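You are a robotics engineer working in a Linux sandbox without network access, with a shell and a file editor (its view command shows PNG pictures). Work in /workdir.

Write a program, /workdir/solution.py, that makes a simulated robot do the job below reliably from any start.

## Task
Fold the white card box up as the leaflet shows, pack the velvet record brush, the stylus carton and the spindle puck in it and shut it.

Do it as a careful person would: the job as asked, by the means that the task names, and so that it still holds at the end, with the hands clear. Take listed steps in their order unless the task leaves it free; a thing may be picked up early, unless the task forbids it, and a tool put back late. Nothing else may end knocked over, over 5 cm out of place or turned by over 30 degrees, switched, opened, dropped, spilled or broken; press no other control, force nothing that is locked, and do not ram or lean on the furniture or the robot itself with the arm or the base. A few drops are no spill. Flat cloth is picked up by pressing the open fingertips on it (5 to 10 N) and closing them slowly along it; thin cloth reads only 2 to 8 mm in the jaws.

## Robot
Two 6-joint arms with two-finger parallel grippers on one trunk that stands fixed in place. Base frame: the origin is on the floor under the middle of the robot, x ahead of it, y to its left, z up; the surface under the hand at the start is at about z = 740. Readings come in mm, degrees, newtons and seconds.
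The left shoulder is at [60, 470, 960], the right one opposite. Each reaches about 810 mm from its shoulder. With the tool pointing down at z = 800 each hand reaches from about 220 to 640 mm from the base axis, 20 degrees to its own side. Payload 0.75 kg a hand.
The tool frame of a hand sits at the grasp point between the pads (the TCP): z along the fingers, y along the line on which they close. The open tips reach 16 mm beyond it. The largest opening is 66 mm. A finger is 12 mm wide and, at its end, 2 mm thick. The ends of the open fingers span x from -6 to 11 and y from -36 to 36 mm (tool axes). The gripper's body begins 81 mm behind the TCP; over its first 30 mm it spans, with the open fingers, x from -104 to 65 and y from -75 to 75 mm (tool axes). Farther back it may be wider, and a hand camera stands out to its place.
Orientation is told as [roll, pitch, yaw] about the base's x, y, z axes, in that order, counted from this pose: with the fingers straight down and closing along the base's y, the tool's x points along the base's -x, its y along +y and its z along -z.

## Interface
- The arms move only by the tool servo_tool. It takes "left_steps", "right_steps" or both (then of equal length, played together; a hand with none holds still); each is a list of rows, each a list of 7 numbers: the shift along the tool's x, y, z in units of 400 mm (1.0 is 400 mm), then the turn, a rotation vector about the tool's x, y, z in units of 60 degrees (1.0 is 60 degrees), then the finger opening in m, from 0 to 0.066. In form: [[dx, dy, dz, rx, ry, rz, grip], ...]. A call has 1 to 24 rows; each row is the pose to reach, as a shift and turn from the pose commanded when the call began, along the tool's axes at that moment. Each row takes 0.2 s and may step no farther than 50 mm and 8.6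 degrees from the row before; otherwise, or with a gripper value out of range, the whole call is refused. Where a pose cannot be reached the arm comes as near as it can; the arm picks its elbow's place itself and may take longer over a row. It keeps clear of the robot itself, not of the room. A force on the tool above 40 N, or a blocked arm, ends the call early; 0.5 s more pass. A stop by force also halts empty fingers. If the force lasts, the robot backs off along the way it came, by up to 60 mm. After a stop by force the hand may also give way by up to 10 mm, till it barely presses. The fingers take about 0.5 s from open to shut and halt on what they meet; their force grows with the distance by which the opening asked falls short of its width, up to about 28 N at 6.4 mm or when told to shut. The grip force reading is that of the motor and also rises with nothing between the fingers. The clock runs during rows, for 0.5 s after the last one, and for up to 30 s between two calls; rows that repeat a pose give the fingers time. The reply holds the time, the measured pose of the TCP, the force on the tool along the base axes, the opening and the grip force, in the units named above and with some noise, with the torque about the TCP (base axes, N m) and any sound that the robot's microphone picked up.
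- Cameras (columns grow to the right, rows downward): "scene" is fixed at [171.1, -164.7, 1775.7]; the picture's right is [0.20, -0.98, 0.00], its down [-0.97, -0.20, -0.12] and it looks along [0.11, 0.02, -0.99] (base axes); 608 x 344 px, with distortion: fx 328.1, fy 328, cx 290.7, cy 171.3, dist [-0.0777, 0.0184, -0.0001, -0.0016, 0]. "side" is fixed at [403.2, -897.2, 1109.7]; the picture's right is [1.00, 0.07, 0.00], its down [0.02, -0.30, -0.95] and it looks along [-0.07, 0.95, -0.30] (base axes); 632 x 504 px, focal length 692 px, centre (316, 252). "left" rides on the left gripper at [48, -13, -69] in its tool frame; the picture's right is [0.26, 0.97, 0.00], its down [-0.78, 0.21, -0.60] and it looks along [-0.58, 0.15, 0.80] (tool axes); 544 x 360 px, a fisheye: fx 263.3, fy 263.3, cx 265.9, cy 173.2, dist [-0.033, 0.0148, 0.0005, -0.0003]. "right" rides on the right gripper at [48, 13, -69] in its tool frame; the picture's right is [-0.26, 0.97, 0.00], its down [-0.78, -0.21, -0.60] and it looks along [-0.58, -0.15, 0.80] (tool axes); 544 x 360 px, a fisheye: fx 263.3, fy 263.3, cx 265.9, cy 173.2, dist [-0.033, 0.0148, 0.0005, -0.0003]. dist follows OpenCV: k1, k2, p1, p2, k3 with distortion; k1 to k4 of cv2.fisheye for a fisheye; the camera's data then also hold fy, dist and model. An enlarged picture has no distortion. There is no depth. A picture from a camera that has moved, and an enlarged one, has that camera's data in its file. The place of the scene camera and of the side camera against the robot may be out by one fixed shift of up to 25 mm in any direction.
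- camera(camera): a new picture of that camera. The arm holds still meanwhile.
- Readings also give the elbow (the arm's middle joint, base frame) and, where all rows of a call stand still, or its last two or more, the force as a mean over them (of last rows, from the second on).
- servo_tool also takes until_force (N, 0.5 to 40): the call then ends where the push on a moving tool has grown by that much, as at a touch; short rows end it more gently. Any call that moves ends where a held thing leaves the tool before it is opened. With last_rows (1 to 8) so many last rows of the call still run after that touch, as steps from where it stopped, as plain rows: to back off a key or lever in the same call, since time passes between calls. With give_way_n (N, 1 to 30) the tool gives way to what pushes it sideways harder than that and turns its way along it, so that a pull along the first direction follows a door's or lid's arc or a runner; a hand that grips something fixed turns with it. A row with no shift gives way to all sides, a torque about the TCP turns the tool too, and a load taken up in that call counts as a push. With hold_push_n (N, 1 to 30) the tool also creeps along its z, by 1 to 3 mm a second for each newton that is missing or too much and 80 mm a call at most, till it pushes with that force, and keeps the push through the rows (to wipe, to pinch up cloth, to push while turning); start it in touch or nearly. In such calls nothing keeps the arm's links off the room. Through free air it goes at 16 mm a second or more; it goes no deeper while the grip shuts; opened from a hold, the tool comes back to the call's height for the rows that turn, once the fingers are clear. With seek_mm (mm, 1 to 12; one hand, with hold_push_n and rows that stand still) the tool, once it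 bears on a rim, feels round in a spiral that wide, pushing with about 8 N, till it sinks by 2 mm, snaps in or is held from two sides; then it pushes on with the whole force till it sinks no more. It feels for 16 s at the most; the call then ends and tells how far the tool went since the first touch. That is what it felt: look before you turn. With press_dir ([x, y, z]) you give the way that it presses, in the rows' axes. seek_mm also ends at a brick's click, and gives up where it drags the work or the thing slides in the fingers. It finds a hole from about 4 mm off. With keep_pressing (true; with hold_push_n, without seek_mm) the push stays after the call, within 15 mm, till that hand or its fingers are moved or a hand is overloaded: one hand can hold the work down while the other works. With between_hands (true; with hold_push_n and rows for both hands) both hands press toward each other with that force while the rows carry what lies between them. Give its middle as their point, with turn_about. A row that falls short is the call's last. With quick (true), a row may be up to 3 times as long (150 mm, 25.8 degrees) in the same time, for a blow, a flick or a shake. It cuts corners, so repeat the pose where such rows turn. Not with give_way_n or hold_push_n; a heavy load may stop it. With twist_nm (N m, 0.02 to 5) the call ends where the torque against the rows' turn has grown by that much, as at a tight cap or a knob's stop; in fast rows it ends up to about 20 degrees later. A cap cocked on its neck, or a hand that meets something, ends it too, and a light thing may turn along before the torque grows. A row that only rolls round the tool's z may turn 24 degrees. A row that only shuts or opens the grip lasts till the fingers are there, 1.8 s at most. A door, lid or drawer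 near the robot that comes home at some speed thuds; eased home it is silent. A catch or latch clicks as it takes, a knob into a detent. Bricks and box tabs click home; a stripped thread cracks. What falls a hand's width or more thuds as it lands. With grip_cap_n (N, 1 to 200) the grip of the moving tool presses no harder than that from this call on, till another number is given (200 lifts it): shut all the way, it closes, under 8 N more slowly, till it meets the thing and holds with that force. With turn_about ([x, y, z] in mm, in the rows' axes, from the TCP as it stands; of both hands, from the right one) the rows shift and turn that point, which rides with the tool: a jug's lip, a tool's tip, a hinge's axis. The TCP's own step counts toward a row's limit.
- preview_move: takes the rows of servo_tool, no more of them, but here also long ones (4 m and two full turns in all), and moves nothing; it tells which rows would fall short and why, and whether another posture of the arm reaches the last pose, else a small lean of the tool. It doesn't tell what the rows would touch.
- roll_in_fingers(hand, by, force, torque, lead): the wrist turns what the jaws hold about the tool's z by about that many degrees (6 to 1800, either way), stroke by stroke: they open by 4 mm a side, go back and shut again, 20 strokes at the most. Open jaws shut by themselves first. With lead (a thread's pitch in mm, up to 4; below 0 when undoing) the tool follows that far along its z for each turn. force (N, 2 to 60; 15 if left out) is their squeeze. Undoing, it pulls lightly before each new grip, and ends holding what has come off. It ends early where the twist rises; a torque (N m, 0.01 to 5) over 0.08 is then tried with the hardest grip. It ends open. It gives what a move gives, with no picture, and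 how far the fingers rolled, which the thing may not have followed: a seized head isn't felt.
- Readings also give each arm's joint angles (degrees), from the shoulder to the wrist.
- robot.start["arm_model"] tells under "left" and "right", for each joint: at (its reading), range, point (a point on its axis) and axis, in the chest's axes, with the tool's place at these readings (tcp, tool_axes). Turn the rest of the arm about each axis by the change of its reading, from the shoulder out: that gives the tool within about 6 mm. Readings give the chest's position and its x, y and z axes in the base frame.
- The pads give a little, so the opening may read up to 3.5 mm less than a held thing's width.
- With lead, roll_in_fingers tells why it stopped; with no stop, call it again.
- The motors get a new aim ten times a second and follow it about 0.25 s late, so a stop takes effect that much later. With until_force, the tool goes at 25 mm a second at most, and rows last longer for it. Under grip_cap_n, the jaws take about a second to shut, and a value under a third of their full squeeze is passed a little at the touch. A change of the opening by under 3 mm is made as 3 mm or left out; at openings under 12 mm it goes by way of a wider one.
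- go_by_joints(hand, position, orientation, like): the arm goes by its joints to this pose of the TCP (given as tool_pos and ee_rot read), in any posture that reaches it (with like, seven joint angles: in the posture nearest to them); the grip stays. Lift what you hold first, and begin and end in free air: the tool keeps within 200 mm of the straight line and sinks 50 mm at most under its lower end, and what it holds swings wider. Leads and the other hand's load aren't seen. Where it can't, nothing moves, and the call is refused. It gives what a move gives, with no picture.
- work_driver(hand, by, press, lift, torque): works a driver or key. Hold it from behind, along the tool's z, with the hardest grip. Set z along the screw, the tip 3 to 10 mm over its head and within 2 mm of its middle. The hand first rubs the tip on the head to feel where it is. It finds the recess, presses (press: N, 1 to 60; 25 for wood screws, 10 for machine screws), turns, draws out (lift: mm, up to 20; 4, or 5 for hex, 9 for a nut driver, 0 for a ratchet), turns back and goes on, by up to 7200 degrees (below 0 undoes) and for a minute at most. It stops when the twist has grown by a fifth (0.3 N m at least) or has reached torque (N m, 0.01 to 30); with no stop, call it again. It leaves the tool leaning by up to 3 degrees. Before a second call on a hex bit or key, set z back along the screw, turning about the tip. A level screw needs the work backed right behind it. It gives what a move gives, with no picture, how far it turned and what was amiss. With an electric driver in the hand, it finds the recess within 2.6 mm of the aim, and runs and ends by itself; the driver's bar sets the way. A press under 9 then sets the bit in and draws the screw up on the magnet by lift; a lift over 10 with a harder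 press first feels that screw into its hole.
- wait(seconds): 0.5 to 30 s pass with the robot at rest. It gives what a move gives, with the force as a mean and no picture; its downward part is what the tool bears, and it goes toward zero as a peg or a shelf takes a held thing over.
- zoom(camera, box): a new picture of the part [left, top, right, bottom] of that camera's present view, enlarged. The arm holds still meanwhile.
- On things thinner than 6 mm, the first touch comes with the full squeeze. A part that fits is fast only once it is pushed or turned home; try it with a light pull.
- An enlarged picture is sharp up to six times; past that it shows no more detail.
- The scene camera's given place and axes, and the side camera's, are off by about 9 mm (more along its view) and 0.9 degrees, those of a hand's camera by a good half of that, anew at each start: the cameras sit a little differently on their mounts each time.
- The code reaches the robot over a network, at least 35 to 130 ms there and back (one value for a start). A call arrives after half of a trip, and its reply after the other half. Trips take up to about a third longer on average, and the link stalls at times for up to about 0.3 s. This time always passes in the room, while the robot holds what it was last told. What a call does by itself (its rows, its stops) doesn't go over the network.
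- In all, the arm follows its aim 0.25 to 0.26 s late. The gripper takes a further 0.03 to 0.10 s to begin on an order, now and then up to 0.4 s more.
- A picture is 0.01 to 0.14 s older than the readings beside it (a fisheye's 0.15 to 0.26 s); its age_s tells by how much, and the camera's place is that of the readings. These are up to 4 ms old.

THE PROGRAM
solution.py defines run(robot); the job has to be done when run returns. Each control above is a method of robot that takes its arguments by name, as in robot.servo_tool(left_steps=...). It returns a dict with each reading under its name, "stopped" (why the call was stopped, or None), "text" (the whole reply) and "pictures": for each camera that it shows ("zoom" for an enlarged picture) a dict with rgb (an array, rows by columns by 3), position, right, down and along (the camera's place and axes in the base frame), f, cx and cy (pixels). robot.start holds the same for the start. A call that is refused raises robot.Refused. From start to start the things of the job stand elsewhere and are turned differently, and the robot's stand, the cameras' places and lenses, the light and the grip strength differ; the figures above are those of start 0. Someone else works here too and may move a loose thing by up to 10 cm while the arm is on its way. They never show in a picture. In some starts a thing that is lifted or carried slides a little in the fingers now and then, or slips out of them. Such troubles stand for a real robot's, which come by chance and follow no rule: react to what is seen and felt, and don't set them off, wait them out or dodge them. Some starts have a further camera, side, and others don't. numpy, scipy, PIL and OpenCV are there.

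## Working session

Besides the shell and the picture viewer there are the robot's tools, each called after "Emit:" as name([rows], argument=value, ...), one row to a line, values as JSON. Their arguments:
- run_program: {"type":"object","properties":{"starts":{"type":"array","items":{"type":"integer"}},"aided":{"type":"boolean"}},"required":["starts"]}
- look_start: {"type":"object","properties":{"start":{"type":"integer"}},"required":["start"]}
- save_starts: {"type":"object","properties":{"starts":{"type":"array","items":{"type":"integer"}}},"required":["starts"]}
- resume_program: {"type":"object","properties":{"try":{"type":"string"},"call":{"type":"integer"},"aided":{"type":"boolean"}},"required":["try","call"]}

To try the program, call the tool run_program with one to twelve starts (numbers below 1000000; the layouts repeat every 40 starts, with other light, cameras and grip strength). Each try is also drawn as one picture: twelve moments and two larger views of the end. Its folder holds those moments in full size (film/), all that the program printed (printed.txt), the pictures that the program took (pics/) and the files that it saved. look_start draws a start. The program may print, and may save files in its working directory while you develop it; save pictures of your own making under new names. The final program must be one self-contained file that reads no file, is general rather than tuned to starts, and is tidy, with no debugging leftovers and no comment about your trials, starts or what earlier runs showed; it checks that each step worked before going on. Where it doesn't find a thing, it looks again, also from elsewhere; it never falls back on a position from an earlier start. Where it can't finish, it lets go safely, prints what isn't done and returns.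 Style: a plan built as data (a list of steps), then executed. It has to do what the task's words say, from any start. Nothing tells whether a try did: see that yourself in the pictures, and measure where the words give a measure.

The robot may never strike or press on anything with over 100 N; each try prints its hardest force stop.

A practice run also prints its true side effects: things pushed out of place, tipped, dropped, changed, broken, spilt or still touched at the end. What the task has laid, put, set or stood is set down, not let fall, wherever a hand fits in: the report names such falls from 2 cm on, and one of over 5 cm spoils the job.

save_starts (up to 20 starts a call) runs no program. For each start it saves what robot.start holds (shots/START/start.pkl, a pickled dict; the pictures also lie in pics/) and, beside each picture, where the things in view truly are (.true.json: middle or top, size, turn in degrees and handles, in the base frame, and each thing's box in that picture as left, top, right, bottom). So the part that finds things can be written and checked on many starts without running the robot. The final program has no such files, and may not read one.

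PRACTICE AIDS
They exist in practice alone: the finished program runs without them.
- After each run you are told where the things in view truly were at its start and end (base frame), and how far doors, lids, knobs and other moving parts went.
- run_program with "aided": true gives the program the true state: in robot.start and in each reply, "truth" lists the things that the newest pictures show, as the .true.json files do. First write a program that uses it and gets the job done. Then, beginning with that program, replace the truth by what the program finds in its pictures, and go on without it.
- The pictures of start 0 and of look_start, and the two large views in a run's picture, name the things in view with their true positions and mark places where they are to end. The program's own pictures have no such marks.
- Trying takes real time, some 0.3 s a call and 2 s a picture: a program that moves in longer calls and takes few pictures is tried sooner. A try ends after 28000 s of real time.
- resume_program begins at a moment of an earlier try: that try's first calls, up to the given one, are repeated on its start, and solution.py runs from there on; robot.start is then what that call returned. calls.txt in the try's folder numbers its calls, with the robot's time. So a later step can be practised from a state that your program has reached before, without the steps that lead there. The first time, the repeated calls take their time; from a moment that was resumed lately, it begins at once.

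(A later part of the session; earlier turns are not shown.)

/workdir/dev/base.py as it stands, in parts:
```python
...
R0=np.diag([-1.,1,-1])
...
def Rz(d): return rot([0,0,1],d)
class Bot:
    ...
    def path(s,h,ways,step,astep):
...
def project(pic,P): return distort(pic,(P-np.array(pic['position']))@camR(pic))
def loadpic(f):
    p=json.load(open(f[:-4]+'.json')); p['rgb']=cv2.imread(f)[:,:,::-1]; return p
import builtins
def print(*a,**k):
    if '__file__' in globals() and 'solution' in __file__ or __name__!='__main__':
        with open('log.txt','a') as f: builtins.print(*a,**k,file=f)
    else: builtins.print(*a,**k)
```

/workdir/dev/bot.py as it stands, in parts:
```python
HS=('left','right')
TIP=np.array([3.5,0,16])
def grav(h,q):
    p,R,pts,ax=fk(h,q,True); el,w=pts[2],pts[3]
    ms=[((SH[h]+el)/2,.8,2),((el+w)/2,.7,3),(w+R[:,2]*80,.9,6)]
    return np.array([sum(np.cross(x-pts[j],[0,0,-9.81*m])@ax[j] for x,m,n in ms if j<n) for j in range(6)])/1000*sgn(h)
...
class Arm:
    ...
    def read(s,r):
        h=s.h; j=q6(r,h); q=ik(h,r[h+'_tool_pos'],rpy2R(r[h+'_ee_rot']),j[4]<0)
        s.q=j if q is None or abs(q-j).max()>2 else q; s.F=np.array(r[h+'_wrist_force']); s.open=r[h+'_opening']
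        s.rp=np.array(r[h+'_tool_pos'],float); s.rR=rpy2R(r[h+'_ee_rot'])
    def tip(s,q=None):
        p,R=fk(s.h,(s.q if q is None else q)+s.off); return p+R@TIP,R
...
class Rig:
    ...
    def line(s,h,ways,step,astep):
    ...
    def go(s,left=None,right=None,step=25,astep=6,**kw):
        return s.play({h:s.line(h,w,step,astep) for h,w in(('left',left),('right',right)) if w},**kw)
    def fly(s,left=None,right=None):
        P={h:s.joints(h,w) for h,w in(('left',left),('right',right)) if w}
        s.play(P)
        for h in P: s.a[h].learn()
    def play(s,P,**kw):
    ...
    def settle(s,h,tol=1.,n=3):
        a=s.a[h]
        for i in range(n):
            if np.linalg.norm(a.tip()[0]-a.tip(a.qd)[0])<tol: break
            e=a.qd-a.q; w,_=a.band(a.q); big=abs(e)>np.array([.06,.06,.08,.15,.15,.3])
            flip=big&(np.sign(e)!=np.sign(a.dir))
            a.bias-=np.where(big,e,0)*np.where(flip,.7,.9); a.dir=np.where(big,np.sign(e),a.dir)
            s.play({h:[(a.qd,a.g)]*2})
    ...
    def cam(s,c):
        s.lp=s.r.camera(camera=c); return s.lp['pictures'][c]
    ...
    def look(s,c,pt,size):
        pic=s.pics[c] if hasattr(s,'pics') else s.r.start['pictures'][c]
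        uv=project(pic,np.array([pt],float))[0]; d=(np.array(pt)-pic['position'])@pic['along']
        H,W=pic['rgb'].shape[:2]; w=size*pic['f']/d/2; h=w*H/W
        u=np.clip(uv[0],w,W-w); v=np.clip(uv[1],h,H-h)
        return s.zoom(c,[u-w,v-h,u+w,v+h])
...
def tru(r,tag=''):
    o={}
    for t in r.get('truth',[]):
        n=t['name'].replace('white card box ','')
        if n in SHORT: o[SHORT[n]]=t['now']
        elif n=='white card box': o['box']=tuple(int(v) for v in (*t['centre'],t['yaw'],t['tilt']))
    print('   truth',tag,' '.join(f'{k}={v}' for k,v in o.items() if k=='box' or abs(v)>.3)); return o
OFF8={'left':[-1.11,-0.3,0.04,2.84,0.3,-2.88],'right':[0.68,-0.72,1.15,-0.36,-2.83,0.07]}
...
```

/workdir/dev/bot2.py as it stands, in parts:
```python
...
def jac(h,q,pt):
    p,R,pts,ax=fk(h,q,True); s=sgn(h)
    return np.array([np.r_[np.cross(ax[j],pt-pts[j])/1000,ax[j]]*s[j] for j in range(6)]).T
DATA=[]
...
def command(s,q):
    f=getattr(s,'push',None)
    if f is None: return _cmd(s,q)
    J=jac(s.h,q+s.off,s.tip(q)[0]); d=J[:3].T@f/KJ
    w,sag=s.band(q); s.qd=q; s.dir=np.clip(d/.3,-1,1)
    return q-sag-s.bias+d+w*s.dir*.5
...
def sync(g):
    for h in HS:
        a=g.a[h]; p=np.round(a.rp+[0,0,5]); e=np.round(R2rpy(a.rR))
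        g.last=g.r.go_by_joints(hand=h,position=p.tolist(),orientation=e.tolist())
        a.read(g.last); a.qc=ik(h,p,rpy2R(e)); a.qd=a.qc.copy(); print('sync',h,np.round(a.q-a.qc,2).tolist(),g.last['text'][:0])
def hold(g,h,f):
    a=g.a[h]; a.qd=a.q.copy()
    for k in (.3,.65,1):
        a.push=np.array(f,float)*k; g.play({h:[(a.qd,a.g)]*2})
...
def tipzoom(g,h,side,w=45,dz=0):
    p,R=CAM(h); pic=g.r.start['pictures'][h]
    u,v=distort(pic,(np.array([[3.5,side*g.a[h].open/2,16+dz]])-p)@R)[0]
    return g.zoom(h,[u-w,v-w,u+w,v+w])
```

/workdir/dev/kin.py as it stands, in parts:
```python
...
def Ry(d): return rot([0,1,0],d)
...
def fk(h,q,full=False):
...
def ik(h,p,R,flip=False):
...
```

Emit:
run_program(starts=[8], aided=true)

```text
start 8: the program ran to its end; ended at 102 s after 61 calls; force stops 0; side effects: care box is still touched; picture: runs/017_start8/film.png
truly, at the start (base frame, mm): white card box middle [343.0, 69.0, 741.0], turned 3.0 degrees; velvet record brush middle [423.0, -366.0, 750.0], turned -64.0 degrees; white card box inside top [342.0, 71.0, 743.0], turned 3.0 degrees; stylus carton middle [437.0, -241.0, 749.0], turned 93.0 degrees; spindle puck middle [465.0, -150.0, 748.0], turned 19.0 degrees; white card box back wall middle [336.0, 177.0, 741.0], turned to -0.0 degrees (shut 90.0, open 0.0); white card box left side middle [230.0, 62.0, 741.0], turned to -0.0 degrees (shut 90.0, open 0.0); white card box right side middle [456.0, 76.0, 741.0], turned to -0.0 degrees (shut 90.0, open 0.0); white card box front wall middle [349.0, -39.0, 741.0], turned to -0.0 degrees (shut 90.0, open 0.0); white card box left back ear middle [223.0, 170.0, 741.0], turned to 0.0 degrees (shut 90.0, open 0.0); white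 card box right back ear middle [449.0, 183.0, 741.0], turned to 0.0 degrees (shut 90.0, open 0.0); white card box wall top middle [351.0, -69.0, 741.0], turned to -0.0 degrees (shut 90.0, open 0.0); white card box left front ear middle [236.0, -45.0, 741.0], turned to -0.0 degrees (shut 90.0, open 0.0); white card box right front ear middle [462.0, -32.0, 741.0], turned to -0.0 degrees (shut 90.0, open 0.0); white card box inner wall middle [352.0, -98.0, 741.0], turned to -0.0 degrees (shut 90.0, open 0.0); white card box lid middle [330.0, 280.0, 741.0], turned to 0.0 degrees (shut 90.0, open 0.0)
truly, at the end (base frame, mm): white card box middle [343.0, 68.0, 741.0], turned 4.0 degrees; velvet record brush middle [423.0, -366.0, 750.0], turned -64.0 degrees; white card box inside top [343.0, 70.0, 743.0], turned 4.0 degrees; stylus carton middle [437.0, -241.0, 749.0], turned 93.0 degrees; spindle puck middle [465.0, -150.0, 748.0], turned 19.0 degrees; white card box front wall middle [351.0, -40.0, 742.0], turned to 0.0 degrees (shut 90.0, open 0.0); white card box right side middle [456.0, 76.0, 741.0], turned to 0.0 degrees (shut 90.0, open 0.0); white card box left side middle [230.0, 60.0, 742.0], turned to 0.0 degrees (shut 90.0, open 0.0); white card box wall top middle [353.0, -70.0, 742.0], turned to -0.0 degrees (shut 90.0, open 0.0); white card box back wall middle [335.0, 176.0, 741.0], turned to 0.0 degrees (shut 90.0, open 0.0); white card box right back ear middle [448.0, 184.0, 742.0], turned to 0.0 degrees (shut 90.0, open 0.0); white card box left front ear middle [238.0, -48.0, 742.0], turned to 0.0 degrees (shut 90.0, open 0.0); white card box inner wall middle [355.0, -99.0, 742.0], turned to -0.0 degrees (shut 90.0, open 0.0); white card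 box right front ear middle [464.0, -31.0, 742.0], turned to 0.0 degrees (shut 90.0, open 0.0); white card box left back ear middle [222.0, 167.0, 742.0], turned to 0.0 degrees (shut 90.0, open 0.0); white card box lid middle [327.0, 279.0, 741.0], turned to -0.0 degrees (shut 90.0, open 0.0)
truly, parts that move: white card box back wall turns from 90 (shut) to 0 (open) degrees: -0 at the start, -0 to -0 on the way, 0 at the end; white card box left side turns from 90 (shut) to 0 (open) degrees: -0 at the start, -0 to -0 on the way, 0 at the end; white card box right side turns from 90 (shut) to 0 (open) degrees: -0 at the start, -0 to 14.3 on the way, 0 at the end; white card box front wall turns from 90 (shut) to 0 (open) degrees: -0 at the start, -0 to -0 on the way, 0 at the end; white card box left back ear turns from 90 (shut) to 0 (open) degrees: 0 at the start, 0 to 0 on the way, 0 at the end; white card box right back ear turns from 90 (shut) to 0 (open) degrees: 0 at the start, 0 to 0 on the way, 0 at the end; white card box wall top turns from 90 (shut) to 0 (open) degrees: -0 at the start, -0 to -0 on the way, -0 at the end; white card box left front ear turns from 90 (shut) to 0 (open) degrees: -0 at the start, -0 to -0 on the way, 0 at the end
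```

```bash
cd /workdir && cat $(ls -d runs/* | tail -1)/log.txt; python3 dev/mont.py last 'pics/*zoom' 0:10 5 360
```

```text
sync left [-0.18, 0.13, 0.89, 0.02, -0.38, -0.28] 
sync right [0.11, 0.22, 0.68, -0.19, -0.11, 0.11] 
touch t=11.7 r tip [ -8.7 -24.9   6.8] err [1.3 0.1 2.8] F [-6.5 -6.6  5.1] op 0.0 18.7
hold t=14.6 r tip [ -7.7 -25.4   6.5] err [ 1.  -0.5 -0.3] F [ 1.3 11.7 29.8] op 0.0 19.1
   truth  box=(343, 69, 741, 3, 0)
above finger [60.6 15.1 11.4] F [-13.8  10.5   2.3]   truth  box=(343, 69, 741, 3, 0)
down finger [61.8 14.8  1.8] F [ 8.1 -2.7 12.8]   truth  box=(343, 69, 741, 3, 0)
in finger [54.8 16.1  2.6] F [ 24.3 -13.8  -5.5]   truth  box=(343, 69, 741, 3, 0)
4 finger [54.  16.5  7.2] F [13.8 -7.  -6.2]   truth  box=(343, 69, 741, 4, 0) RS=5.3
8 finger [53.7 17.1  8.7] F [10.2 -4.2 -7.4]   truth  box=(343, 69, 741, 4, 0) RS=6.8
12 finger [53.3 17.5 10.9] F [11.6 -5.6 -6.4]   truth  box=(343, 69, 741, 4, 0) RS=9.2
16 finger [52.7 17.3 14.1] F [16.7 -9.8 -7. ]   truth  box=(342, 69, 741, 4, 0) RS=12.7
20 finger [52.  18.1 15.6] F [ 21.9 -12.9  -7.8]   truth  box=(342, 69, 741, 4, 0) RS=14.3
24 finger [41.3 16.  15.7] F [10.5 -9.2 -5.7]   truth  box=(342, 69, 741, 4, 0)
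28 finger [39.1 16.7 15.8] F [ 12.6 -10.9  -6.2]   truth  box=(342, 69, 741, 4, 0)
32 finger [37.9 17.1 18.8] F [12.5 -9.6 -5.3]   truth  box=(342, 69, 741, 4, 0)
36 finger [36.2 16.8 21.9] F [ 12.5 -10.3  -5.2]   truth  box=(342, 69, 741, 4, 0)
40 finger [35.6 17.1 25. ] F [ 12.9 -10.3  -5.3]   truth  box=(342, 69, 741, 4, 0)
44 finger [32.9 16.7 27.1] F [ 13.  -11.1  -5.2]   truth  box=(342, 69, 741, 4, 0)
48 finger [32.4 16.  29.6] F [ 11.4 -10.3  -4.5]   truth  box=(342, 69, 741, 4, 0)
down2 finger [64.4 16.7  2. ] F [ 5.9 -0.9 12.1]   truth  box=(342, 69, 741, 4, 0)
in2 finger [53.7 16.9  2.6] F [ 19.5 -10.4  -3.3]   truth  box=(342, 69, 741, 4, 0)
30 finger [36.9 16.3 17.2] F [12.6 -9.8 -5.7]   truth  box=(342, 69, 741, 4, 0)
back finger [42.2 15.1  6.3] F [-11.5   8.9   3.2]   truth  box=(342, 69, 741, 4, 0)
45 finger [30.8 15.4 25.7] F [13.4 -9.9 -3.6]   truth  box=(342, 69, 741, 4, 0)
back finger [43.  13.9  5.3] F [-12.8  10.5   5.5]   truth  box=(342, 69, 741, 4, 0)
60 finger [22.2 14.8 32.7] F [ 13.8 -10.1  -4.9]   truth  box=(342, 69, 741, 4, 0)
back finger [43.4 15.   6. ] F [-5.3  4.2  2.4]   truth  box=(342, 69, 741, 4, 0)
75 finger [11.8 14.7 36.7] F [ 12.  -10.   -5.2]   truth  box=(342, 69, 741, 4, 0)
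back finger [37.9 15.6 16.8] F [-11.9   9.4   2.7]   truth  box=(342, 69, 741, 4, 0)
90 finger [ 1.1 14.8 38.1] F [ 12.3 -10.4  -4.4]   truth  box=(342, 69, 741, 4, 0)
back finger [32.7 16.  26.1] F [-10.9   8.7   1.5]   truth  box=(342, 69, 741, 4, 0)
105 finger [-9.4 14.1 37.7] F [11.2 -9.5 -4.7]   truth  box=(343, 69, 741, 4, 0)
back finger [24.3 15.7 33.5] F [-11.6   8.4   2.3]   truth  box=(343, 69, 741, 4, 0)
120 finger [-19.1  14.3  33.4] F [ 10.7 -10.5  -4.1]   truth  box=(343, 69, 741, 4, 0)
back finger [14.4 15.4 38.4] F [-11.2   9.    1.5]   truth  box=(343, 69, 741, 4, 0)
135 finger [-27.5  14.6  26.6] F [10.6 -9.2 -5.1]   truth  box=(343, 68, 741, 4, 0)
back finger [ 3.4 15.2 40.6] F [-10.3   7.8   2.2]   truth  box=(343, 68, 741, 4, 0)
150 finger [-34.4  13.4  19.2] F [-1.   0.6  1.2]   truth  box=(343, 68, 741, 4, 0)
back finger [-7.  14.7 40.5] F [-8.9  8.4  1.9]   truth  box=(343, 68, 741, 4, 0)
   truth  box=(343, 68, 741, 4, 0)
runs/017_start8 10
```

View /workdir/pics/a.png

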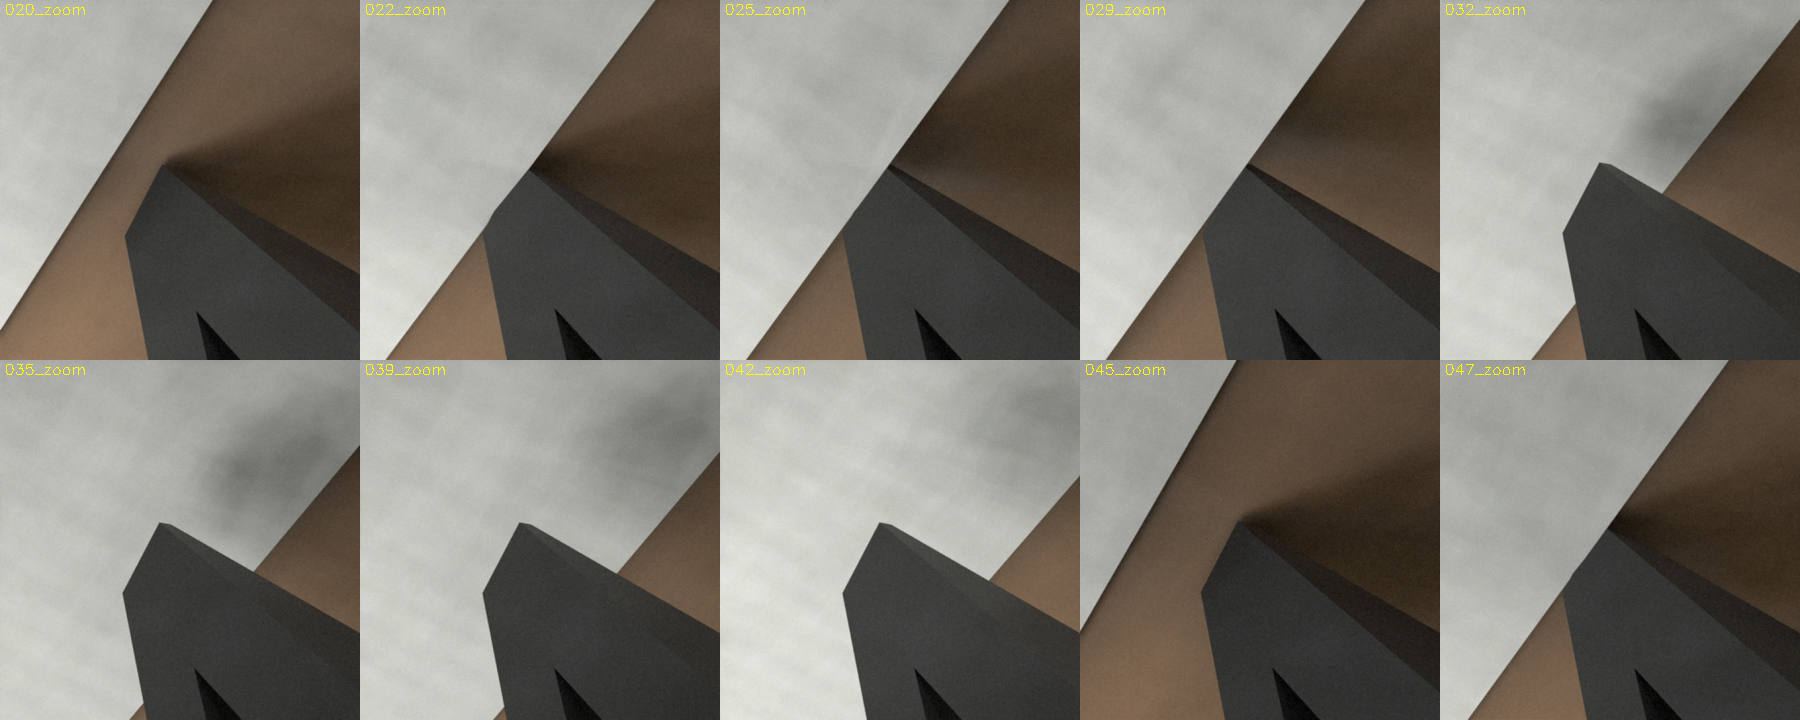

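```bash
cd /workdir && sed -i 's/J=jac(s.h,q+s.off,s.tip(q)\[0\])/p,R=s.tip(q); J=jac(s.h,q+s.off,p+R[:,1]*getattr(s,"at",0))/' dev/bot2.py && cat > dev/e10.py <<'EOF'
def run(robot):
    g=Rig(robot,OFF8); sync(g); c=np.array([343,69,740.]); M=Rz(3.3); B=(c,M); a=g.a['left']
    W=lambda x,y,z: c+M@[x,y,z]
    RR=lambda roll: M@Ry(-roll)@Rz(-90)@R0
    s=np.sign(RR(0)[:,1]@M[:,0])
    def I(u,z,roll,op): R=RR(roll); return (W(86.6+u,30,z)+R[:,1]*s*op/2,R)
    def shw(tag,z=False):
        p,R=a.tip(); f=lambda k: M.T@(p+R[:,1]*s*k*a.open/2-c)-[86.6,0,0]
        print(tag,'in',f(-1),'out',f(1),'F',M.T@a.F,'op',a.open,g.last['left_finger_force'],end=''); tru(g.last)
        if z: tipzoom(g,'left',s)
    g.fly(left=[(*I(-8,80,-2,66),66)]); g.cam('scene')
    g.go(left=[I(-8,12,-2,66)]); g.settle('left'); shw('above')
    g.go(left=[I(-8,3,-2,66)],step=3); shw('down')
    a.at=-s*33; hold(g,'left',[0,0,-30]); shw('hold',1)
    p,R=a.tip(); u0,_,z0=M.T@(p-R[:,1]*s*33-c)-[86.6,0,0]
    g.play({'left':[(a.qd,50)]*5},grip_cap_n=12); shw('closed',1)
    op=a.open; u0=(M.T@(a.tip()[0]-R[:,1]*s*op/2-c))[0]-86.6
    for k,r in enumerate(range(4,52,5)):
        g.go(left=[I(u0,z0,r,op)],astep=2); shw(r,k%3==1)
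    g.look('side',W(80,30,30),300)
    g.play({'left':[(a.qd,66)]*5},grip_cap_n=200); shw('open',1)
    a.push=None; g.go(left=[I(u0+10,z0+50,45,66)]); shw('up')
    g.last=robot.wait(seconds=20); tru(g.last)
    g.look('side',W(80,30,30),300)
    pickle.dump(DATA,open('data.pkl','wb'))
EOF
cat dev/base.py dev/kin.py dev/bot.py dev/bot2.py dev/e10.py > solution.py
```

```text
(no output)
```

Emit:
run_program(starts=[8], aided=true)

```text
start 8: the program crashed; ended at 35 s after 32 calls; force stops 0; side effects: care box is still touched; picture: runs/018_start8/film.png
truly, at the start (base frame, mm): white card box middle [343.0, 69.0, 741.0], turned 3.0 degrees; velvet record brush middle [423.0, -366.0, 750.0], turned -64.0 degrees; white card box inside top [342.0, 71.0, 743.0], turned 3.0 degrees; stylus carton middle [437.0, -241.0, 749.0], turned 93.0 degrees; spindle puck middle [465.0, -150.0, 748.0], turned 19.0 degrees; white card box back wall middle [336.0, 177.0, 741.0], turned to -0.0 degrees (shut 90.0, open 0.0); white card box left side middle [230.0, 62.0, 741.0], turned to -0.0 degrees (shut 90.0, open 0.0); white card box right side middle [456.0, 76.0, 741.0], turned to -0.0 degrees (shut 90.0, open 0.0); white card box front wall middle [349.0, -39.0, 741.0], turned to -0.0 degrees (shut 90.0, open 0.0); white card box left back ear middle [223.0, 170.0, 741.0], turned to 0.0 degrees (shut 90.0, open 0.0); white card box right back ear middle [449.0, 183.0, 741.0], turned to 0.0 degrees (shut 90.0, open 0.0); white card box wall top middle [351.0, -69.0, 741.0], turned to -0.0 degrees (shut 90.0, open 0.0); white card box left front ear middle [236.0, -45.0, 741.0], turned to -0.0 degrees (shut 90.0, open 0.0); white card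 box right front ear middle [462.0, -32.0, 741.0], turned to -0.0 degrees (shut 90.0, open 0.0); white card box inner wall middle [352.0, -98.0, 741.0], turned to -0.0 degrees (shut 90.0, open 0.0); white card box lid middle [330.0, 280.0, 741.0], turned to 0.0 degrees (shut 90.0, open 0.0)
truly, at the end (base frame, mm): white card box middle [344.0, 69.0, 741.0], turned 3.0 degrees; velvet record brush middle [423.0, -366.0, 750.0], turned -64.0 degrees; white card box inside top [344.0, 70.0, 743.0], turned 3.0 degrees; stylus carton middle [437.0, -241.0, 749.0], turned 93.0 degrees; spindle puck middle [465.0, -150.0, 748.0], turned 19.0 degrees; white card box right side middle [456.0, 74.0, 748.0], turned to 13.2 degrees (shut 90.0, open 0.0); white card box right back ear middle [451.0, 182.0, 748.0], turned to 0.0 degrees (shut 90.0, open 0.0); white card box back wall middle [339.0, 177.0, 742.0], turned to 0.0 degrees (shut 90.0, open 0.0); white card box right front ear middle [461.0, -33.0, 748.0], turned to -0.0 degrees (shut 90.0, open 0.0); white card box front wall middle [349.0, -39.0, 742.0], turned to 0.1 degrees (shut 90.0, open 0.0); white card box wall top middle [351.0, -69.0, 742.0], turned to -0.0 degrees (shut 90.0, open 0.0); white card box right lid wing middle [436.0, 288.0, 742.0], turned to 0.0 degrees (shut 90.0, open 0.0); white card box left side middle [231.0, 63.0, 742.0], turned to -0.0 degrees (shut 90.0, open 0.0); white card box lid middle [334.0, 280.0, 742.0], turned to -0.0 degrees (shut 90.0, open 0.0); box leaflet middle [631.0, 179.0, 873.0], turned -87.0 degrees; white card box inner wall middle [352.0, -99.0, 742.0], turned to -0.0 degrees (shut 90.0, open 0.0)
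truly, parts that move: white card box back wall turns from 90 (shut) to 0 (open) degrees: -0 at the start, -0 to 0.1 on the way, 0 at the end; white card box left side turns from 90 (shut) to 0 (open) degrees: -0 at the start, -0 to -0 on the way, -0 at the end; white card box right side turns from 90 (shut) to 0 (open) degrees: -0 at the start, -0 to 34 on the way, 13.2 at the end; white card box front wall turns from 90 (shut) to 0 (open) degrees: -0 at the start, -0 to 0.1 on the way, 0.1 at the end; white card box left back ear turns from 90 (shut) to 0 (open) degrees: 0 at the start, 0 to 0 on the way, 0 at the end; white card box right back ear turns from 90 (shut) to 0 (open) degrees: 0 at the start, 0 to 0 on the way, 0 at the end; white card box wall top turns from 90 (shut) to 0 (open) degrees: -0 at the start, -0 to -0 on the way, -0 at the end; white card box left front ear turns from 90 (shut) to 0 (open) degrees: -0 at the start, -0 to -0 on the way, -0 at the end
Traceback (most recent call last):
  File "solution.py", line 279, in run
    a.push=None; g.go(left=[I(u0+10,z0+50,45,66)]); shw('up')
                 ~~~~^^^^^^^^^^^^^^^^^^^^^^^^^^^^^
  File "solution.py", line 158, in go
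    return s.play({h:s.line(h,w,step,astep) for h,w in(('left',left),('right',right)) if w},**kw)
           ~~~~~~^^^^^^^^^^^^^^^^^^^^^^^^^^^^^^^^^^^^^^^^^^^^^^^^^^^^^^^^^^^^^^^^^^^^^^^^^^^^^^^^
  File "solution.py", line 237, in play
    r=_play(s,P,**kw)
  File "solution.py", line 175, in play
    s.last=s.r.servo_tool(**args,**kw)
           ~~~~~~~~~~~~~~^^^^^^^^^^^^^
Refused: row 1 steps farther than a row can; nothing moved
```

```bash
cd /workdir && cat $(ls -d runs/* | tail -1)/log.txt; python3 dev/mont.py last 'pics/*zoom' 0:10 4 360
```

```text
sync left [-0.18, 0.13, 0.89, 0.02, -0.38, -0.28] 
sync right [0.11, 0.22, 0.68, -0.19, -0.11, 0.11] 
above in [-6.2 31.  10.9] out [59.8 30.9  9. ] F [ 0.5 -0.7 -5.4] op 66.0 0.1   truth  box=(343, 69, 741, 3, 0)
down in [-4.9 30.   5.5] out [61.  29.8  3.6] F [-8.6  9.1  2.8] op 66.0 0.1   truth  box=(343, 69, 741, 3, 0)
hold in [-4.5 29.9  4.2] out [61.5 29.7  2.4] F [ 8.9 -8.6 31.1] op 66.0 0.0   truth  box=(343, 69, 741, 3, 0)
closed in [-4.  29.7  4.2] out [53.8 29.2  2.2] F [-5.3  4.6 30.7] op 57.8 12.2   truth  box=(343, 69, 741, 3, 0)
4 in [-4.1 30.1  4. ] out [53.6 29.6  7.3] F [ 6.5 -7.5 33.6] op 57.8 11.2   truth  box=(343, 69, 741, 3, 0) RS=6.1
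9 in [-3.9 29.8  4.2] out [52.8 29.4 12.8] F [ 4.7 -6.5 33.8] op 57.4 10.5   truth  box=(343, 69, 741, 3, 0) RS=12.0
14 in [-3.9 30.   4.3] out [51.6 29.6 17.7] F [ 2.4 -6.2 35.8] op 57.1 10.1   truth  box=(343, 69, 741, 3, 0) RS=17.6
19 in [-3.8 30.2  4.3] out [49.9 29.8 22.6] F [ 3.6 -4.2 33.8] op 56.8 11.7   truth  box=(343, 69, 741, 3, 0) RS=23.3
24 in [-4.  30.2  4.2] out [47.6 29.7 26.8] F [-0.1 -4.2 34.6] op 56.4 10.4   truth  box=(343, 69, 741, 3, 0) RS=28.6
29 in [-3.6 30.3  4.4] out [45.3 29.7 31.3] F [-2.6 -1.9 33.3] op 55.8 12.1   truth  box=(343, 69, 741, 3, 0) RS=34.0
34 in [-2.9 30.4  4.4] out [37.8 29.8 31.4] F [-5.7  0.1 33.2] op 48.8 0.1   truth  box=(344, 69, 741, 3, 0) RS=13.2
39 in [-2.4 30.1  4.3] out [35.8 29.4 34.7] F [-6.9  4.4 31.1] op 48.8 0.0   truth  box=(344, 69, 741, 3, 0) RS=13.2
44 in [-2.3 30.4  4.5] out [33.2 29.5 38. ] F [-6.9  5.6 28.6] op 48.8 0.0   truth  box=(344, 69, 741, 3, 0) RS=13.2
49 in [-2.1 30.3  4.3] out [29.7 29.6 40.4] F [-6.2  4.9 28.9] op 48.2 0.2   truth  box=(344, 69, 741, 3, 0) RS=13.2
!! left hand out of reach, approached as far as the arm can row 1 (row 1: the arm can't take that pose from this posture; short by 0.0 mm and 4.0 degrees)
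open in [-2.7 29.7  4.8] out [39.3 28.4 54. ] F [0.8 1.2 5. ] op 64.7 0.0   truth  box=(344, 69, 741, 3, 0) RS=13.2
runs/018_start8 7
```

View /workdir/pics/a.png

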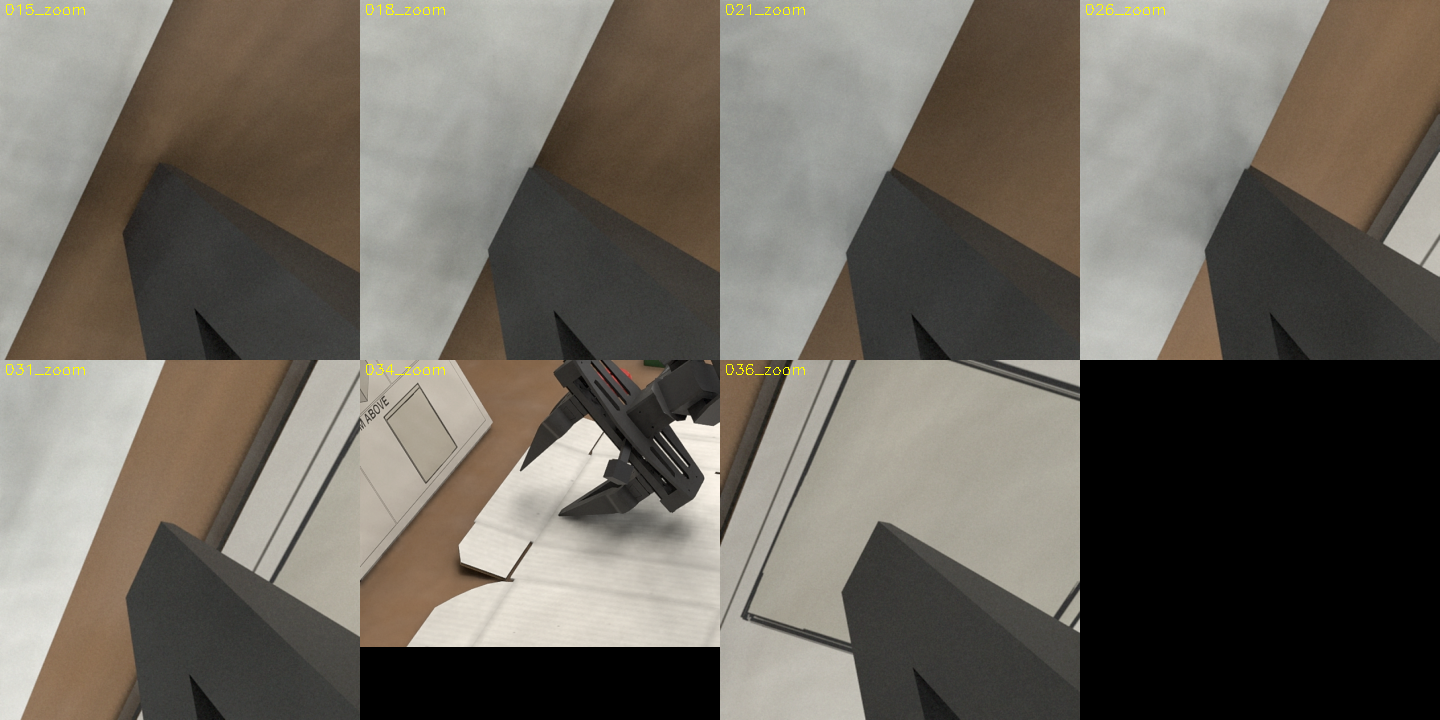

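```bash
cd /workdir
python3 - <<'EOF'
import json,glob,numpy as np
names=set()
for k in range(20):
    T={}
    for f in glob.glob(f'shots/{k}/pics/*.true.json'):
        for t in json.load(open(f))['things']: T[t['name']]=t
    names|=set(n for n in T if 'white card' not in n)
    b=T['white card box']; l=T.get('box leaflet')
    print(k,b['centre'][:2],b['yaw'],l and (l['centre'],l['yaw'],l['size']))
print(names)
EOF
python3 - <<'EOF'
import sys; sys.path.insert(0,'dev')
exec(open('/workdir/dev/base.py').read().split('import builtins')[0])
I=[]
for k in range(20):
    p=loadpic(f'/workdir/shots/{k}/pics/000_scene.png')
    s=3.2; X,Y=np.meshgrid(np.arange(900,50,-s),np.arange(650,-550,-s),indexing='ij')
    uv=project(p,np.c_[X.ravel(),Y.ravel(),np.full(X.size,742.)]).reshape(*X.shape,2).astype(np.float32)
    o=cv2.remap(np.ascontiguousarray(p['rgb'][:,:,::-1]),uv[...,0],uv[...,1],cv2.INTER_LINEAR)
    for x in (180,400,600): cv2.line(o,(0,int((900-x)/s)),(20,int((900-x)/s)),(0,255,0))
    cv2.putText(o,str(k),(25,18),0,.6,(0,255,255),2); I.append(o)
cv2.imwrite('/workdir/pics/a.png',np.vstack([np.hstack(I[i:i+5]) for i in range(0,20,5)]))
EOF
```

```text
0 [299.0, -28.0] 4.0 None
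1 [450.0, 249.0] 34.0 None
2 [474.0, 157.0] -9.0 None
3 [373.0, 128.0] -5.0 None
4 [373.0, 34.0] -31.0 None
5 [405.0, 69.0] -21.0 None
6 [373.0, 138.0] 21.0 ([660.0, 256.0, 873.0], -77.0, [420.0, 193.0, 265.0])
7 [316.0, 110.0] 12.0 None
8 [343.0, 69.0] 3.0 None
9 [270.0, 11.0] -1.0 None
10 [359.0, -11.0] 42.0 None
11 [419.0, 193.0] 18.0 None
12 [309.0, 153.0] -18.0 None
13 [264.0, 130.0] -29.0 None
14 [478.0, 121.0] -16.0 None
15 [410.0, 167.0] -19.0 None
16 [343.0, 198.0] 35.0 None
17 [339.0, 106.0] -7.0 None
18 [325.0, 135.0] 30.0 ([651.0, 180.0, 873.0], -90.0, [420.0, 193.0, 265.0])
19 [303.0, 38.0] -5.0 None
{'spindle puck', 'stylus carton', 'velvet record brush', 'box leaflet'}
```

View /workdir/pics/a.png

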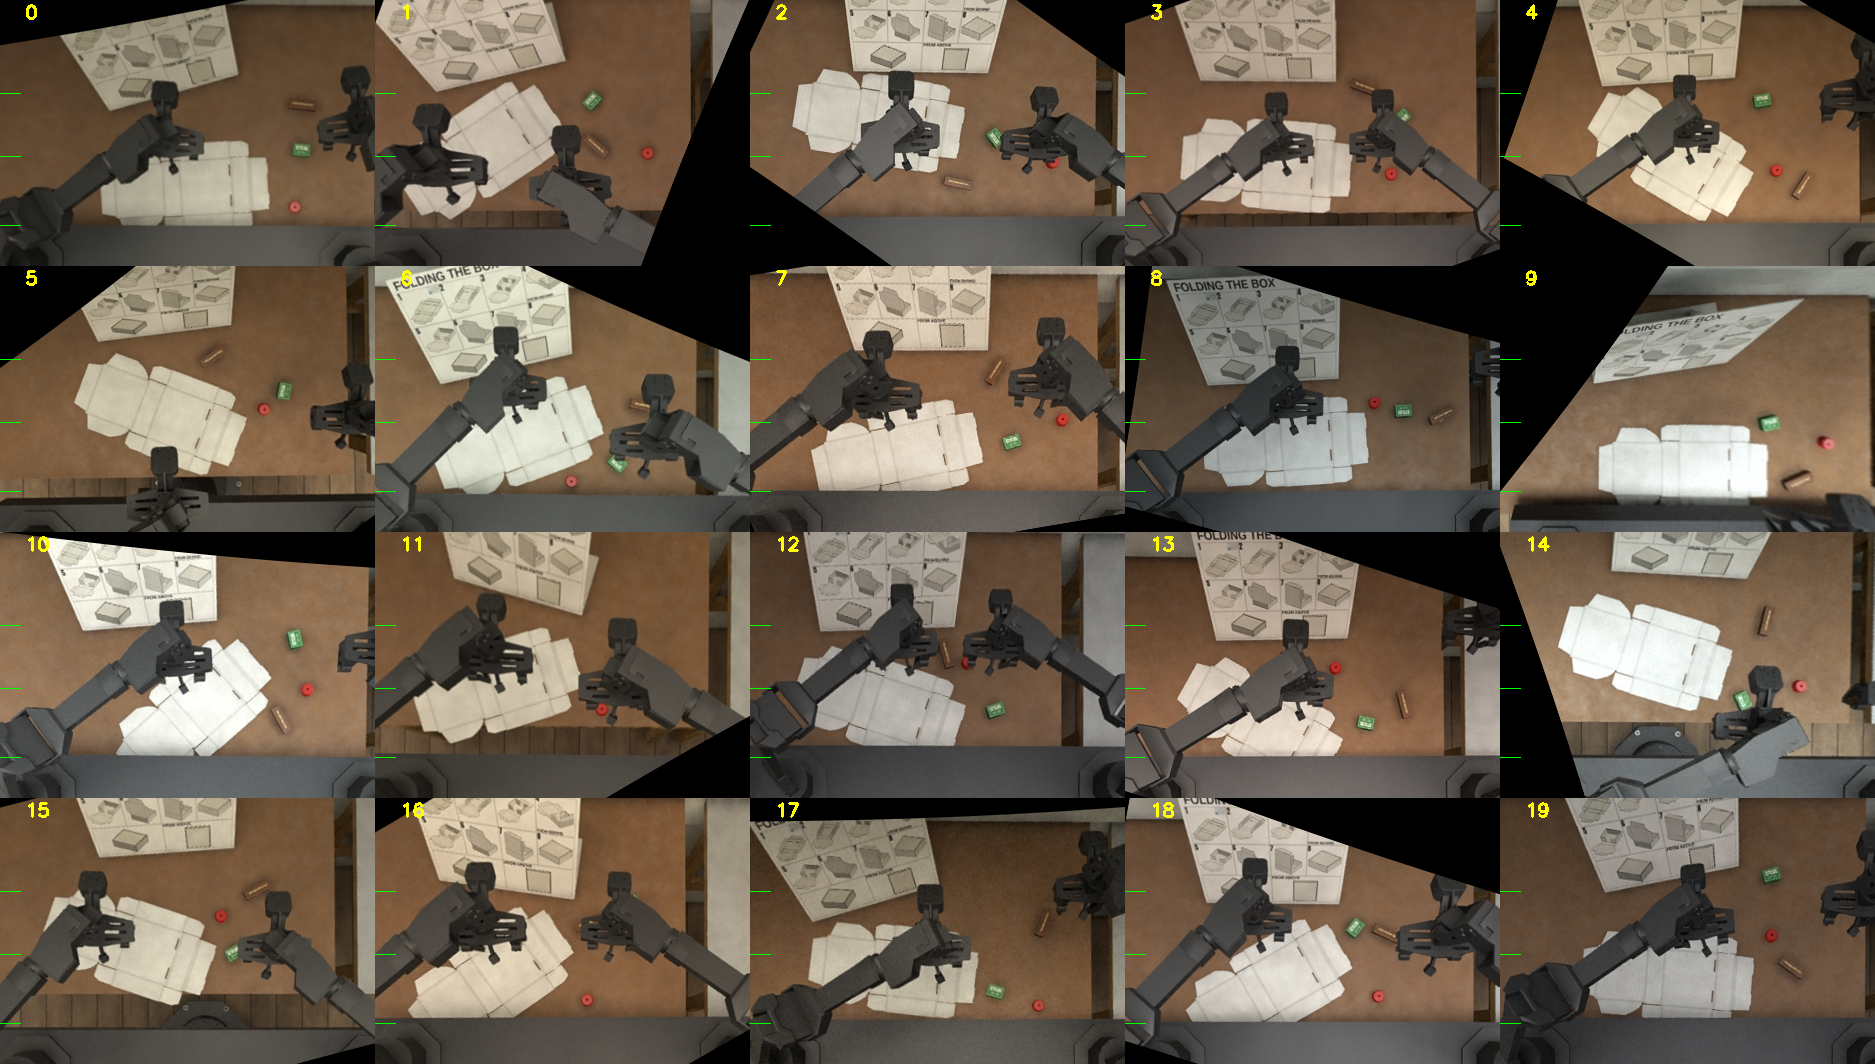

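```bash
cd /workdir && tail -12 runs/018_start8/calls.txt | cut -c1-260; python3 - <<'EOF'
exec(open('dev/base.py').read().split('import builtins')[0]); exec(open('dev/kin.py').read()); exec(open('dev/bot.py').read()); exec(open('dev/bot2.py').read())
M=Rz(3.3); c=np.array([343,69,740.])
for r in (0,20,40,49,55):
    R=M@Ry(-r)@Rz(-90)@R0; print(r,ik('left',c+M@[90,30,20]-R@TIP,R))
import glob
rows=[]
for f in ['runs/014_start8','runs/015_start8','runs/016_start8','runs/017_start8']:
    for h,q,qc,qd,d,F,T,ok in pickle.load(open(f+'/data.pkl','rb')):
        J=jac(h,q,fk(h,q)[0]); rows.append((h,qc-q,-J.T@np.r_[F,T],grav(h,q)))
np.set_printoptions(precision=2)
for h in HS:
    E=np.array([r[1] for r in rows if r[0]==h]); Tq=np.array([r[2] for r in rows if r[0]==h]); G=np.array([r[3] for r in rows if r[0]==h])
    for j in range(6):
        A=np.c_[E[:,j],np.ones(len(E)),G[:,j]]; x=np.linalg.lstsq(A,Tq[:,j],rcond=None)[0]
        print(h,j,'K,c,g',x,'res',np.std(A@x-Tq[:,j]).round(2),'sd tau',Tq[:,j].std().round(2),'sd e',E[:,j].std().round(2))
EOF
```

```text
20 24.9 s servo_tool
21 26.2 s servo_tool
22 26.3 s zoom
23 27.9 s servo_tool
24 29.3 s servo_tool
25 30.5 s servo_tool
26 30.5 s zoom
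27 31.7 s servo_tool
28 32.8 s servo_tool
29 32.9 s zoom
30 34.7 s servo_tool
31 34.8 s zoom
0 [ 44.8  47.3  71.5  -0.   61.3 -41.9]
20 [ 51.5  40.9  87.1 -24.3  42.7 -18.6]
40 [ 58.3  41.   96.7 -63.   39.4  21.4]
49 [ 61.1  43.1  99.1 -78.   44.1  37.4]
55 [ 62.8  45.2  99.9 -85.6  48.7  45.7]
left 0 K,c,g [3.77 0.1  0.  ] res 0.8 sd tau 1.71 sd e 0.4
left 1 K,c,g [ 0.61  7.58 -0.74] res 2.56 sd tau 2.75 sd e 1.39
left 2 K,c,g [ 5.95 -2.35  1.56] res 1.54 sd tau 4.02 sd e 0.64
left 3 K,c,g [ 0.11 -0.1  -0.88] res 0.22 sd tau 0.23 sd e 0.29
left 4 K,c,g [1.19 0.87 1.28] res 2.96 sd tau 3.04 sd e 0.56
left 5 K,c,g [0.15 0.04 0.  ] res 0.06 sd tau 0.09 sd e 0.5
right 0 K,c,g [ 2.22 -0.28  0.  ] res 1.03 sd tau 1.8 sd e 0.67
right 1 K,c,g [ 2.65  5.03 -0.17] res 2.13 sd tau 5.01 sd e 1.71
right 2 K,c,g [ 5.72  9.09 -2.19] res 1.12 sd tau 3.95 sd e 0.65
right 3 K,c,g [ 0.55 -0.19 -1.22] res 0.52 sd tau 0.63 sd e 0.42
right 4 K,c,g [ 2.42 -0.16  0.83] res 1.32 sd tau 1.7 sd e 0.42
right 5 K,c,g [-0.05  0.01 -0.  ] res 0.06 sd tau 0.06 sd e 0.35
```

```bash
cd /workdir && python3 - <<'EOF'
exec(open('dev/base.py').read().split('import builtins')[0]); exec(open('dev/kin.py').read()); exec(open('dev/bot.py').read()); exec(open('dev/bot2.py').read())
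np.set_printoptions(precision=2)
D=pickle.load(open('runs/017_start8/data.pkl','rb'))
k=0
for h,q,qc,qd,d,F,T,ok in D:
    J=jac(h,q,fk(h,q)[0]); k+=1
    if k<16 or k>36: print(h[0],'e',qc-q,'tau',-J.T@np.r_[F,T])
print(q,grav(h,q))
EOF
```

```text
l e [-0.19 -0.39 -0.58  0.4  -0.09 -0.29] tau [-0.43  0.39 -0.76 -0.06 -1.07 -0.02]
r e [ 0.27 -0.04 -0.11  0.21 -0.12 -0.09] tau [ 0.05  2.13  1.98 -0.08  0.49  0.04]
r e [ 0.19 -0.4  -0.84 -0.23  0.02  0.19] tau [ 0.56  0.53 -1.37  0.09 -0.95 -0.03]
r e [ 0.07 -2.65 -0.82  0.56  0.32 -0.58] tau [ 0.12 -3.46 -1.56  0.06 -0.16 -0.03]
r e [-0.13 -2.82 -0.47  0.2  -0.47 -0.26] tau [-0.76 -2.89 -1.7   0.05 -0.59  0.06]
r e [-0.07 -2.78  0.16  0.12 -0.2  -0.24] tau [ 0.7  -1.31  2.63 -0.06  1.64 -0.05]
r e [-0.06 -0.37 -0.4   0.16 -0.5  -0.01] tau [-1.21  0.85 -2.   -0.02 -1.47  0.05]
r e [-0.58  0.3   0.38  0.47  0.42 -0.81] tau [-1.26  5.78  4.55 -0.44  1.4  -0.06]
r e [-0.99  2.03  0.97 -0.57  0.76  0.03] tau [-2.46 12.39  8.71 -0.66  2.53  0.09]
r e [-1.45  3.78  1.5  -1.09  1.23  0.17] tau [-3.14 19.18 13.35 -0.93  3.96  0.14]
l e [ 0.11 -0.03 -1.27  0.35  0.06 -0.15] tau [-0.8  -1.23 -3.9   0.47 -3.4   0.06]
l e [ 0.04 -0.07 -1.25  0.31  0.57 -0.09] tau [-1.04 -1.63 -4.21  0.28 -3.28 -0.02]
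l e [-0.24 -0.42 -0.58  0.38 -0.03 -0.21] tau [-1.48 -1.76 -4.22  0.19 -3.25  0.  ]
l e [ 0.16  0.12  0.27  0.2  -0.8  -0.56] tau [ 2.26  8.43  5.52 -0.24  1.18 -0.12]
l e [ 0.97 -2.23  0.6   0.64  0.71  0.38] tau [4.35 2.49 7.28 0.56 5.66 0.22]
l e [-0.22 -0.13 -1.21 -0.01  0.51 -0.27] tau [-1.29 -1.08 -3.78  0.06 -2.82 -0.02]
l e [ 0.18 -2.85  0.01  0.2  -0.14 -0.06] tau [ 1.49  0.14  3.93 -0.05  3.08  0.03]
l e [-0.14 -0.06 -1.32 -0.03  0.66 -0.14] tau [-1.19 -1.4  -3.74  0.15 -2.57 -0.01]
l e [ 0.14 -2.86  0.3   0.29 -0.41 -0.32] tau [ 1.45 -0.23  3.46  0.05  2.79  0.02]
l e [-0.13 -0.01 -1.43 -0.2   0.74 -0.24] tau [-1.64 -0.95 -3.68 -0.04 -2.67 -0.05]
l e [ 0.15 -2.85  0.3   0.43 -0.41 -0.52] tau [ 1.06  0.23  3.88 -0.24  2.83 -0.01]
l e [-0.2  -0.03 -1.37 -0.08  0.71  0.11] tau [-1.36 -1.29 -3.94  0.1  -2.63 -0.04]
l e [ 0.16 -2.91  0.42  0.61 -0.59 -0.56] tau [ 1.47 -0.27  3.46 -0.03  2.71  0.02]
l e [-0.33 -0.21 -0.99  0.22  0.32 -0.04] tau [-1.5  -0.69 -3.37 -0.05 -2.39 -0.01]
l e [ 0.14 -0.99 -0.2   0.16  0.11 -0.06] tau [-0.17  0.49  0.   -0.05 -0.12 -0.02]
l e [-0.23 -0.2  -0.99 -0.05  0.38  0.06] tau [-0.89 -0.8  -3.39  0.26 -2.27  0.01]
[ 40.44  44.77  73.87  23.64  68.03 -53.24] [-0.    8.15  3.17 -0.23 -0.1  -0.  ]
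```

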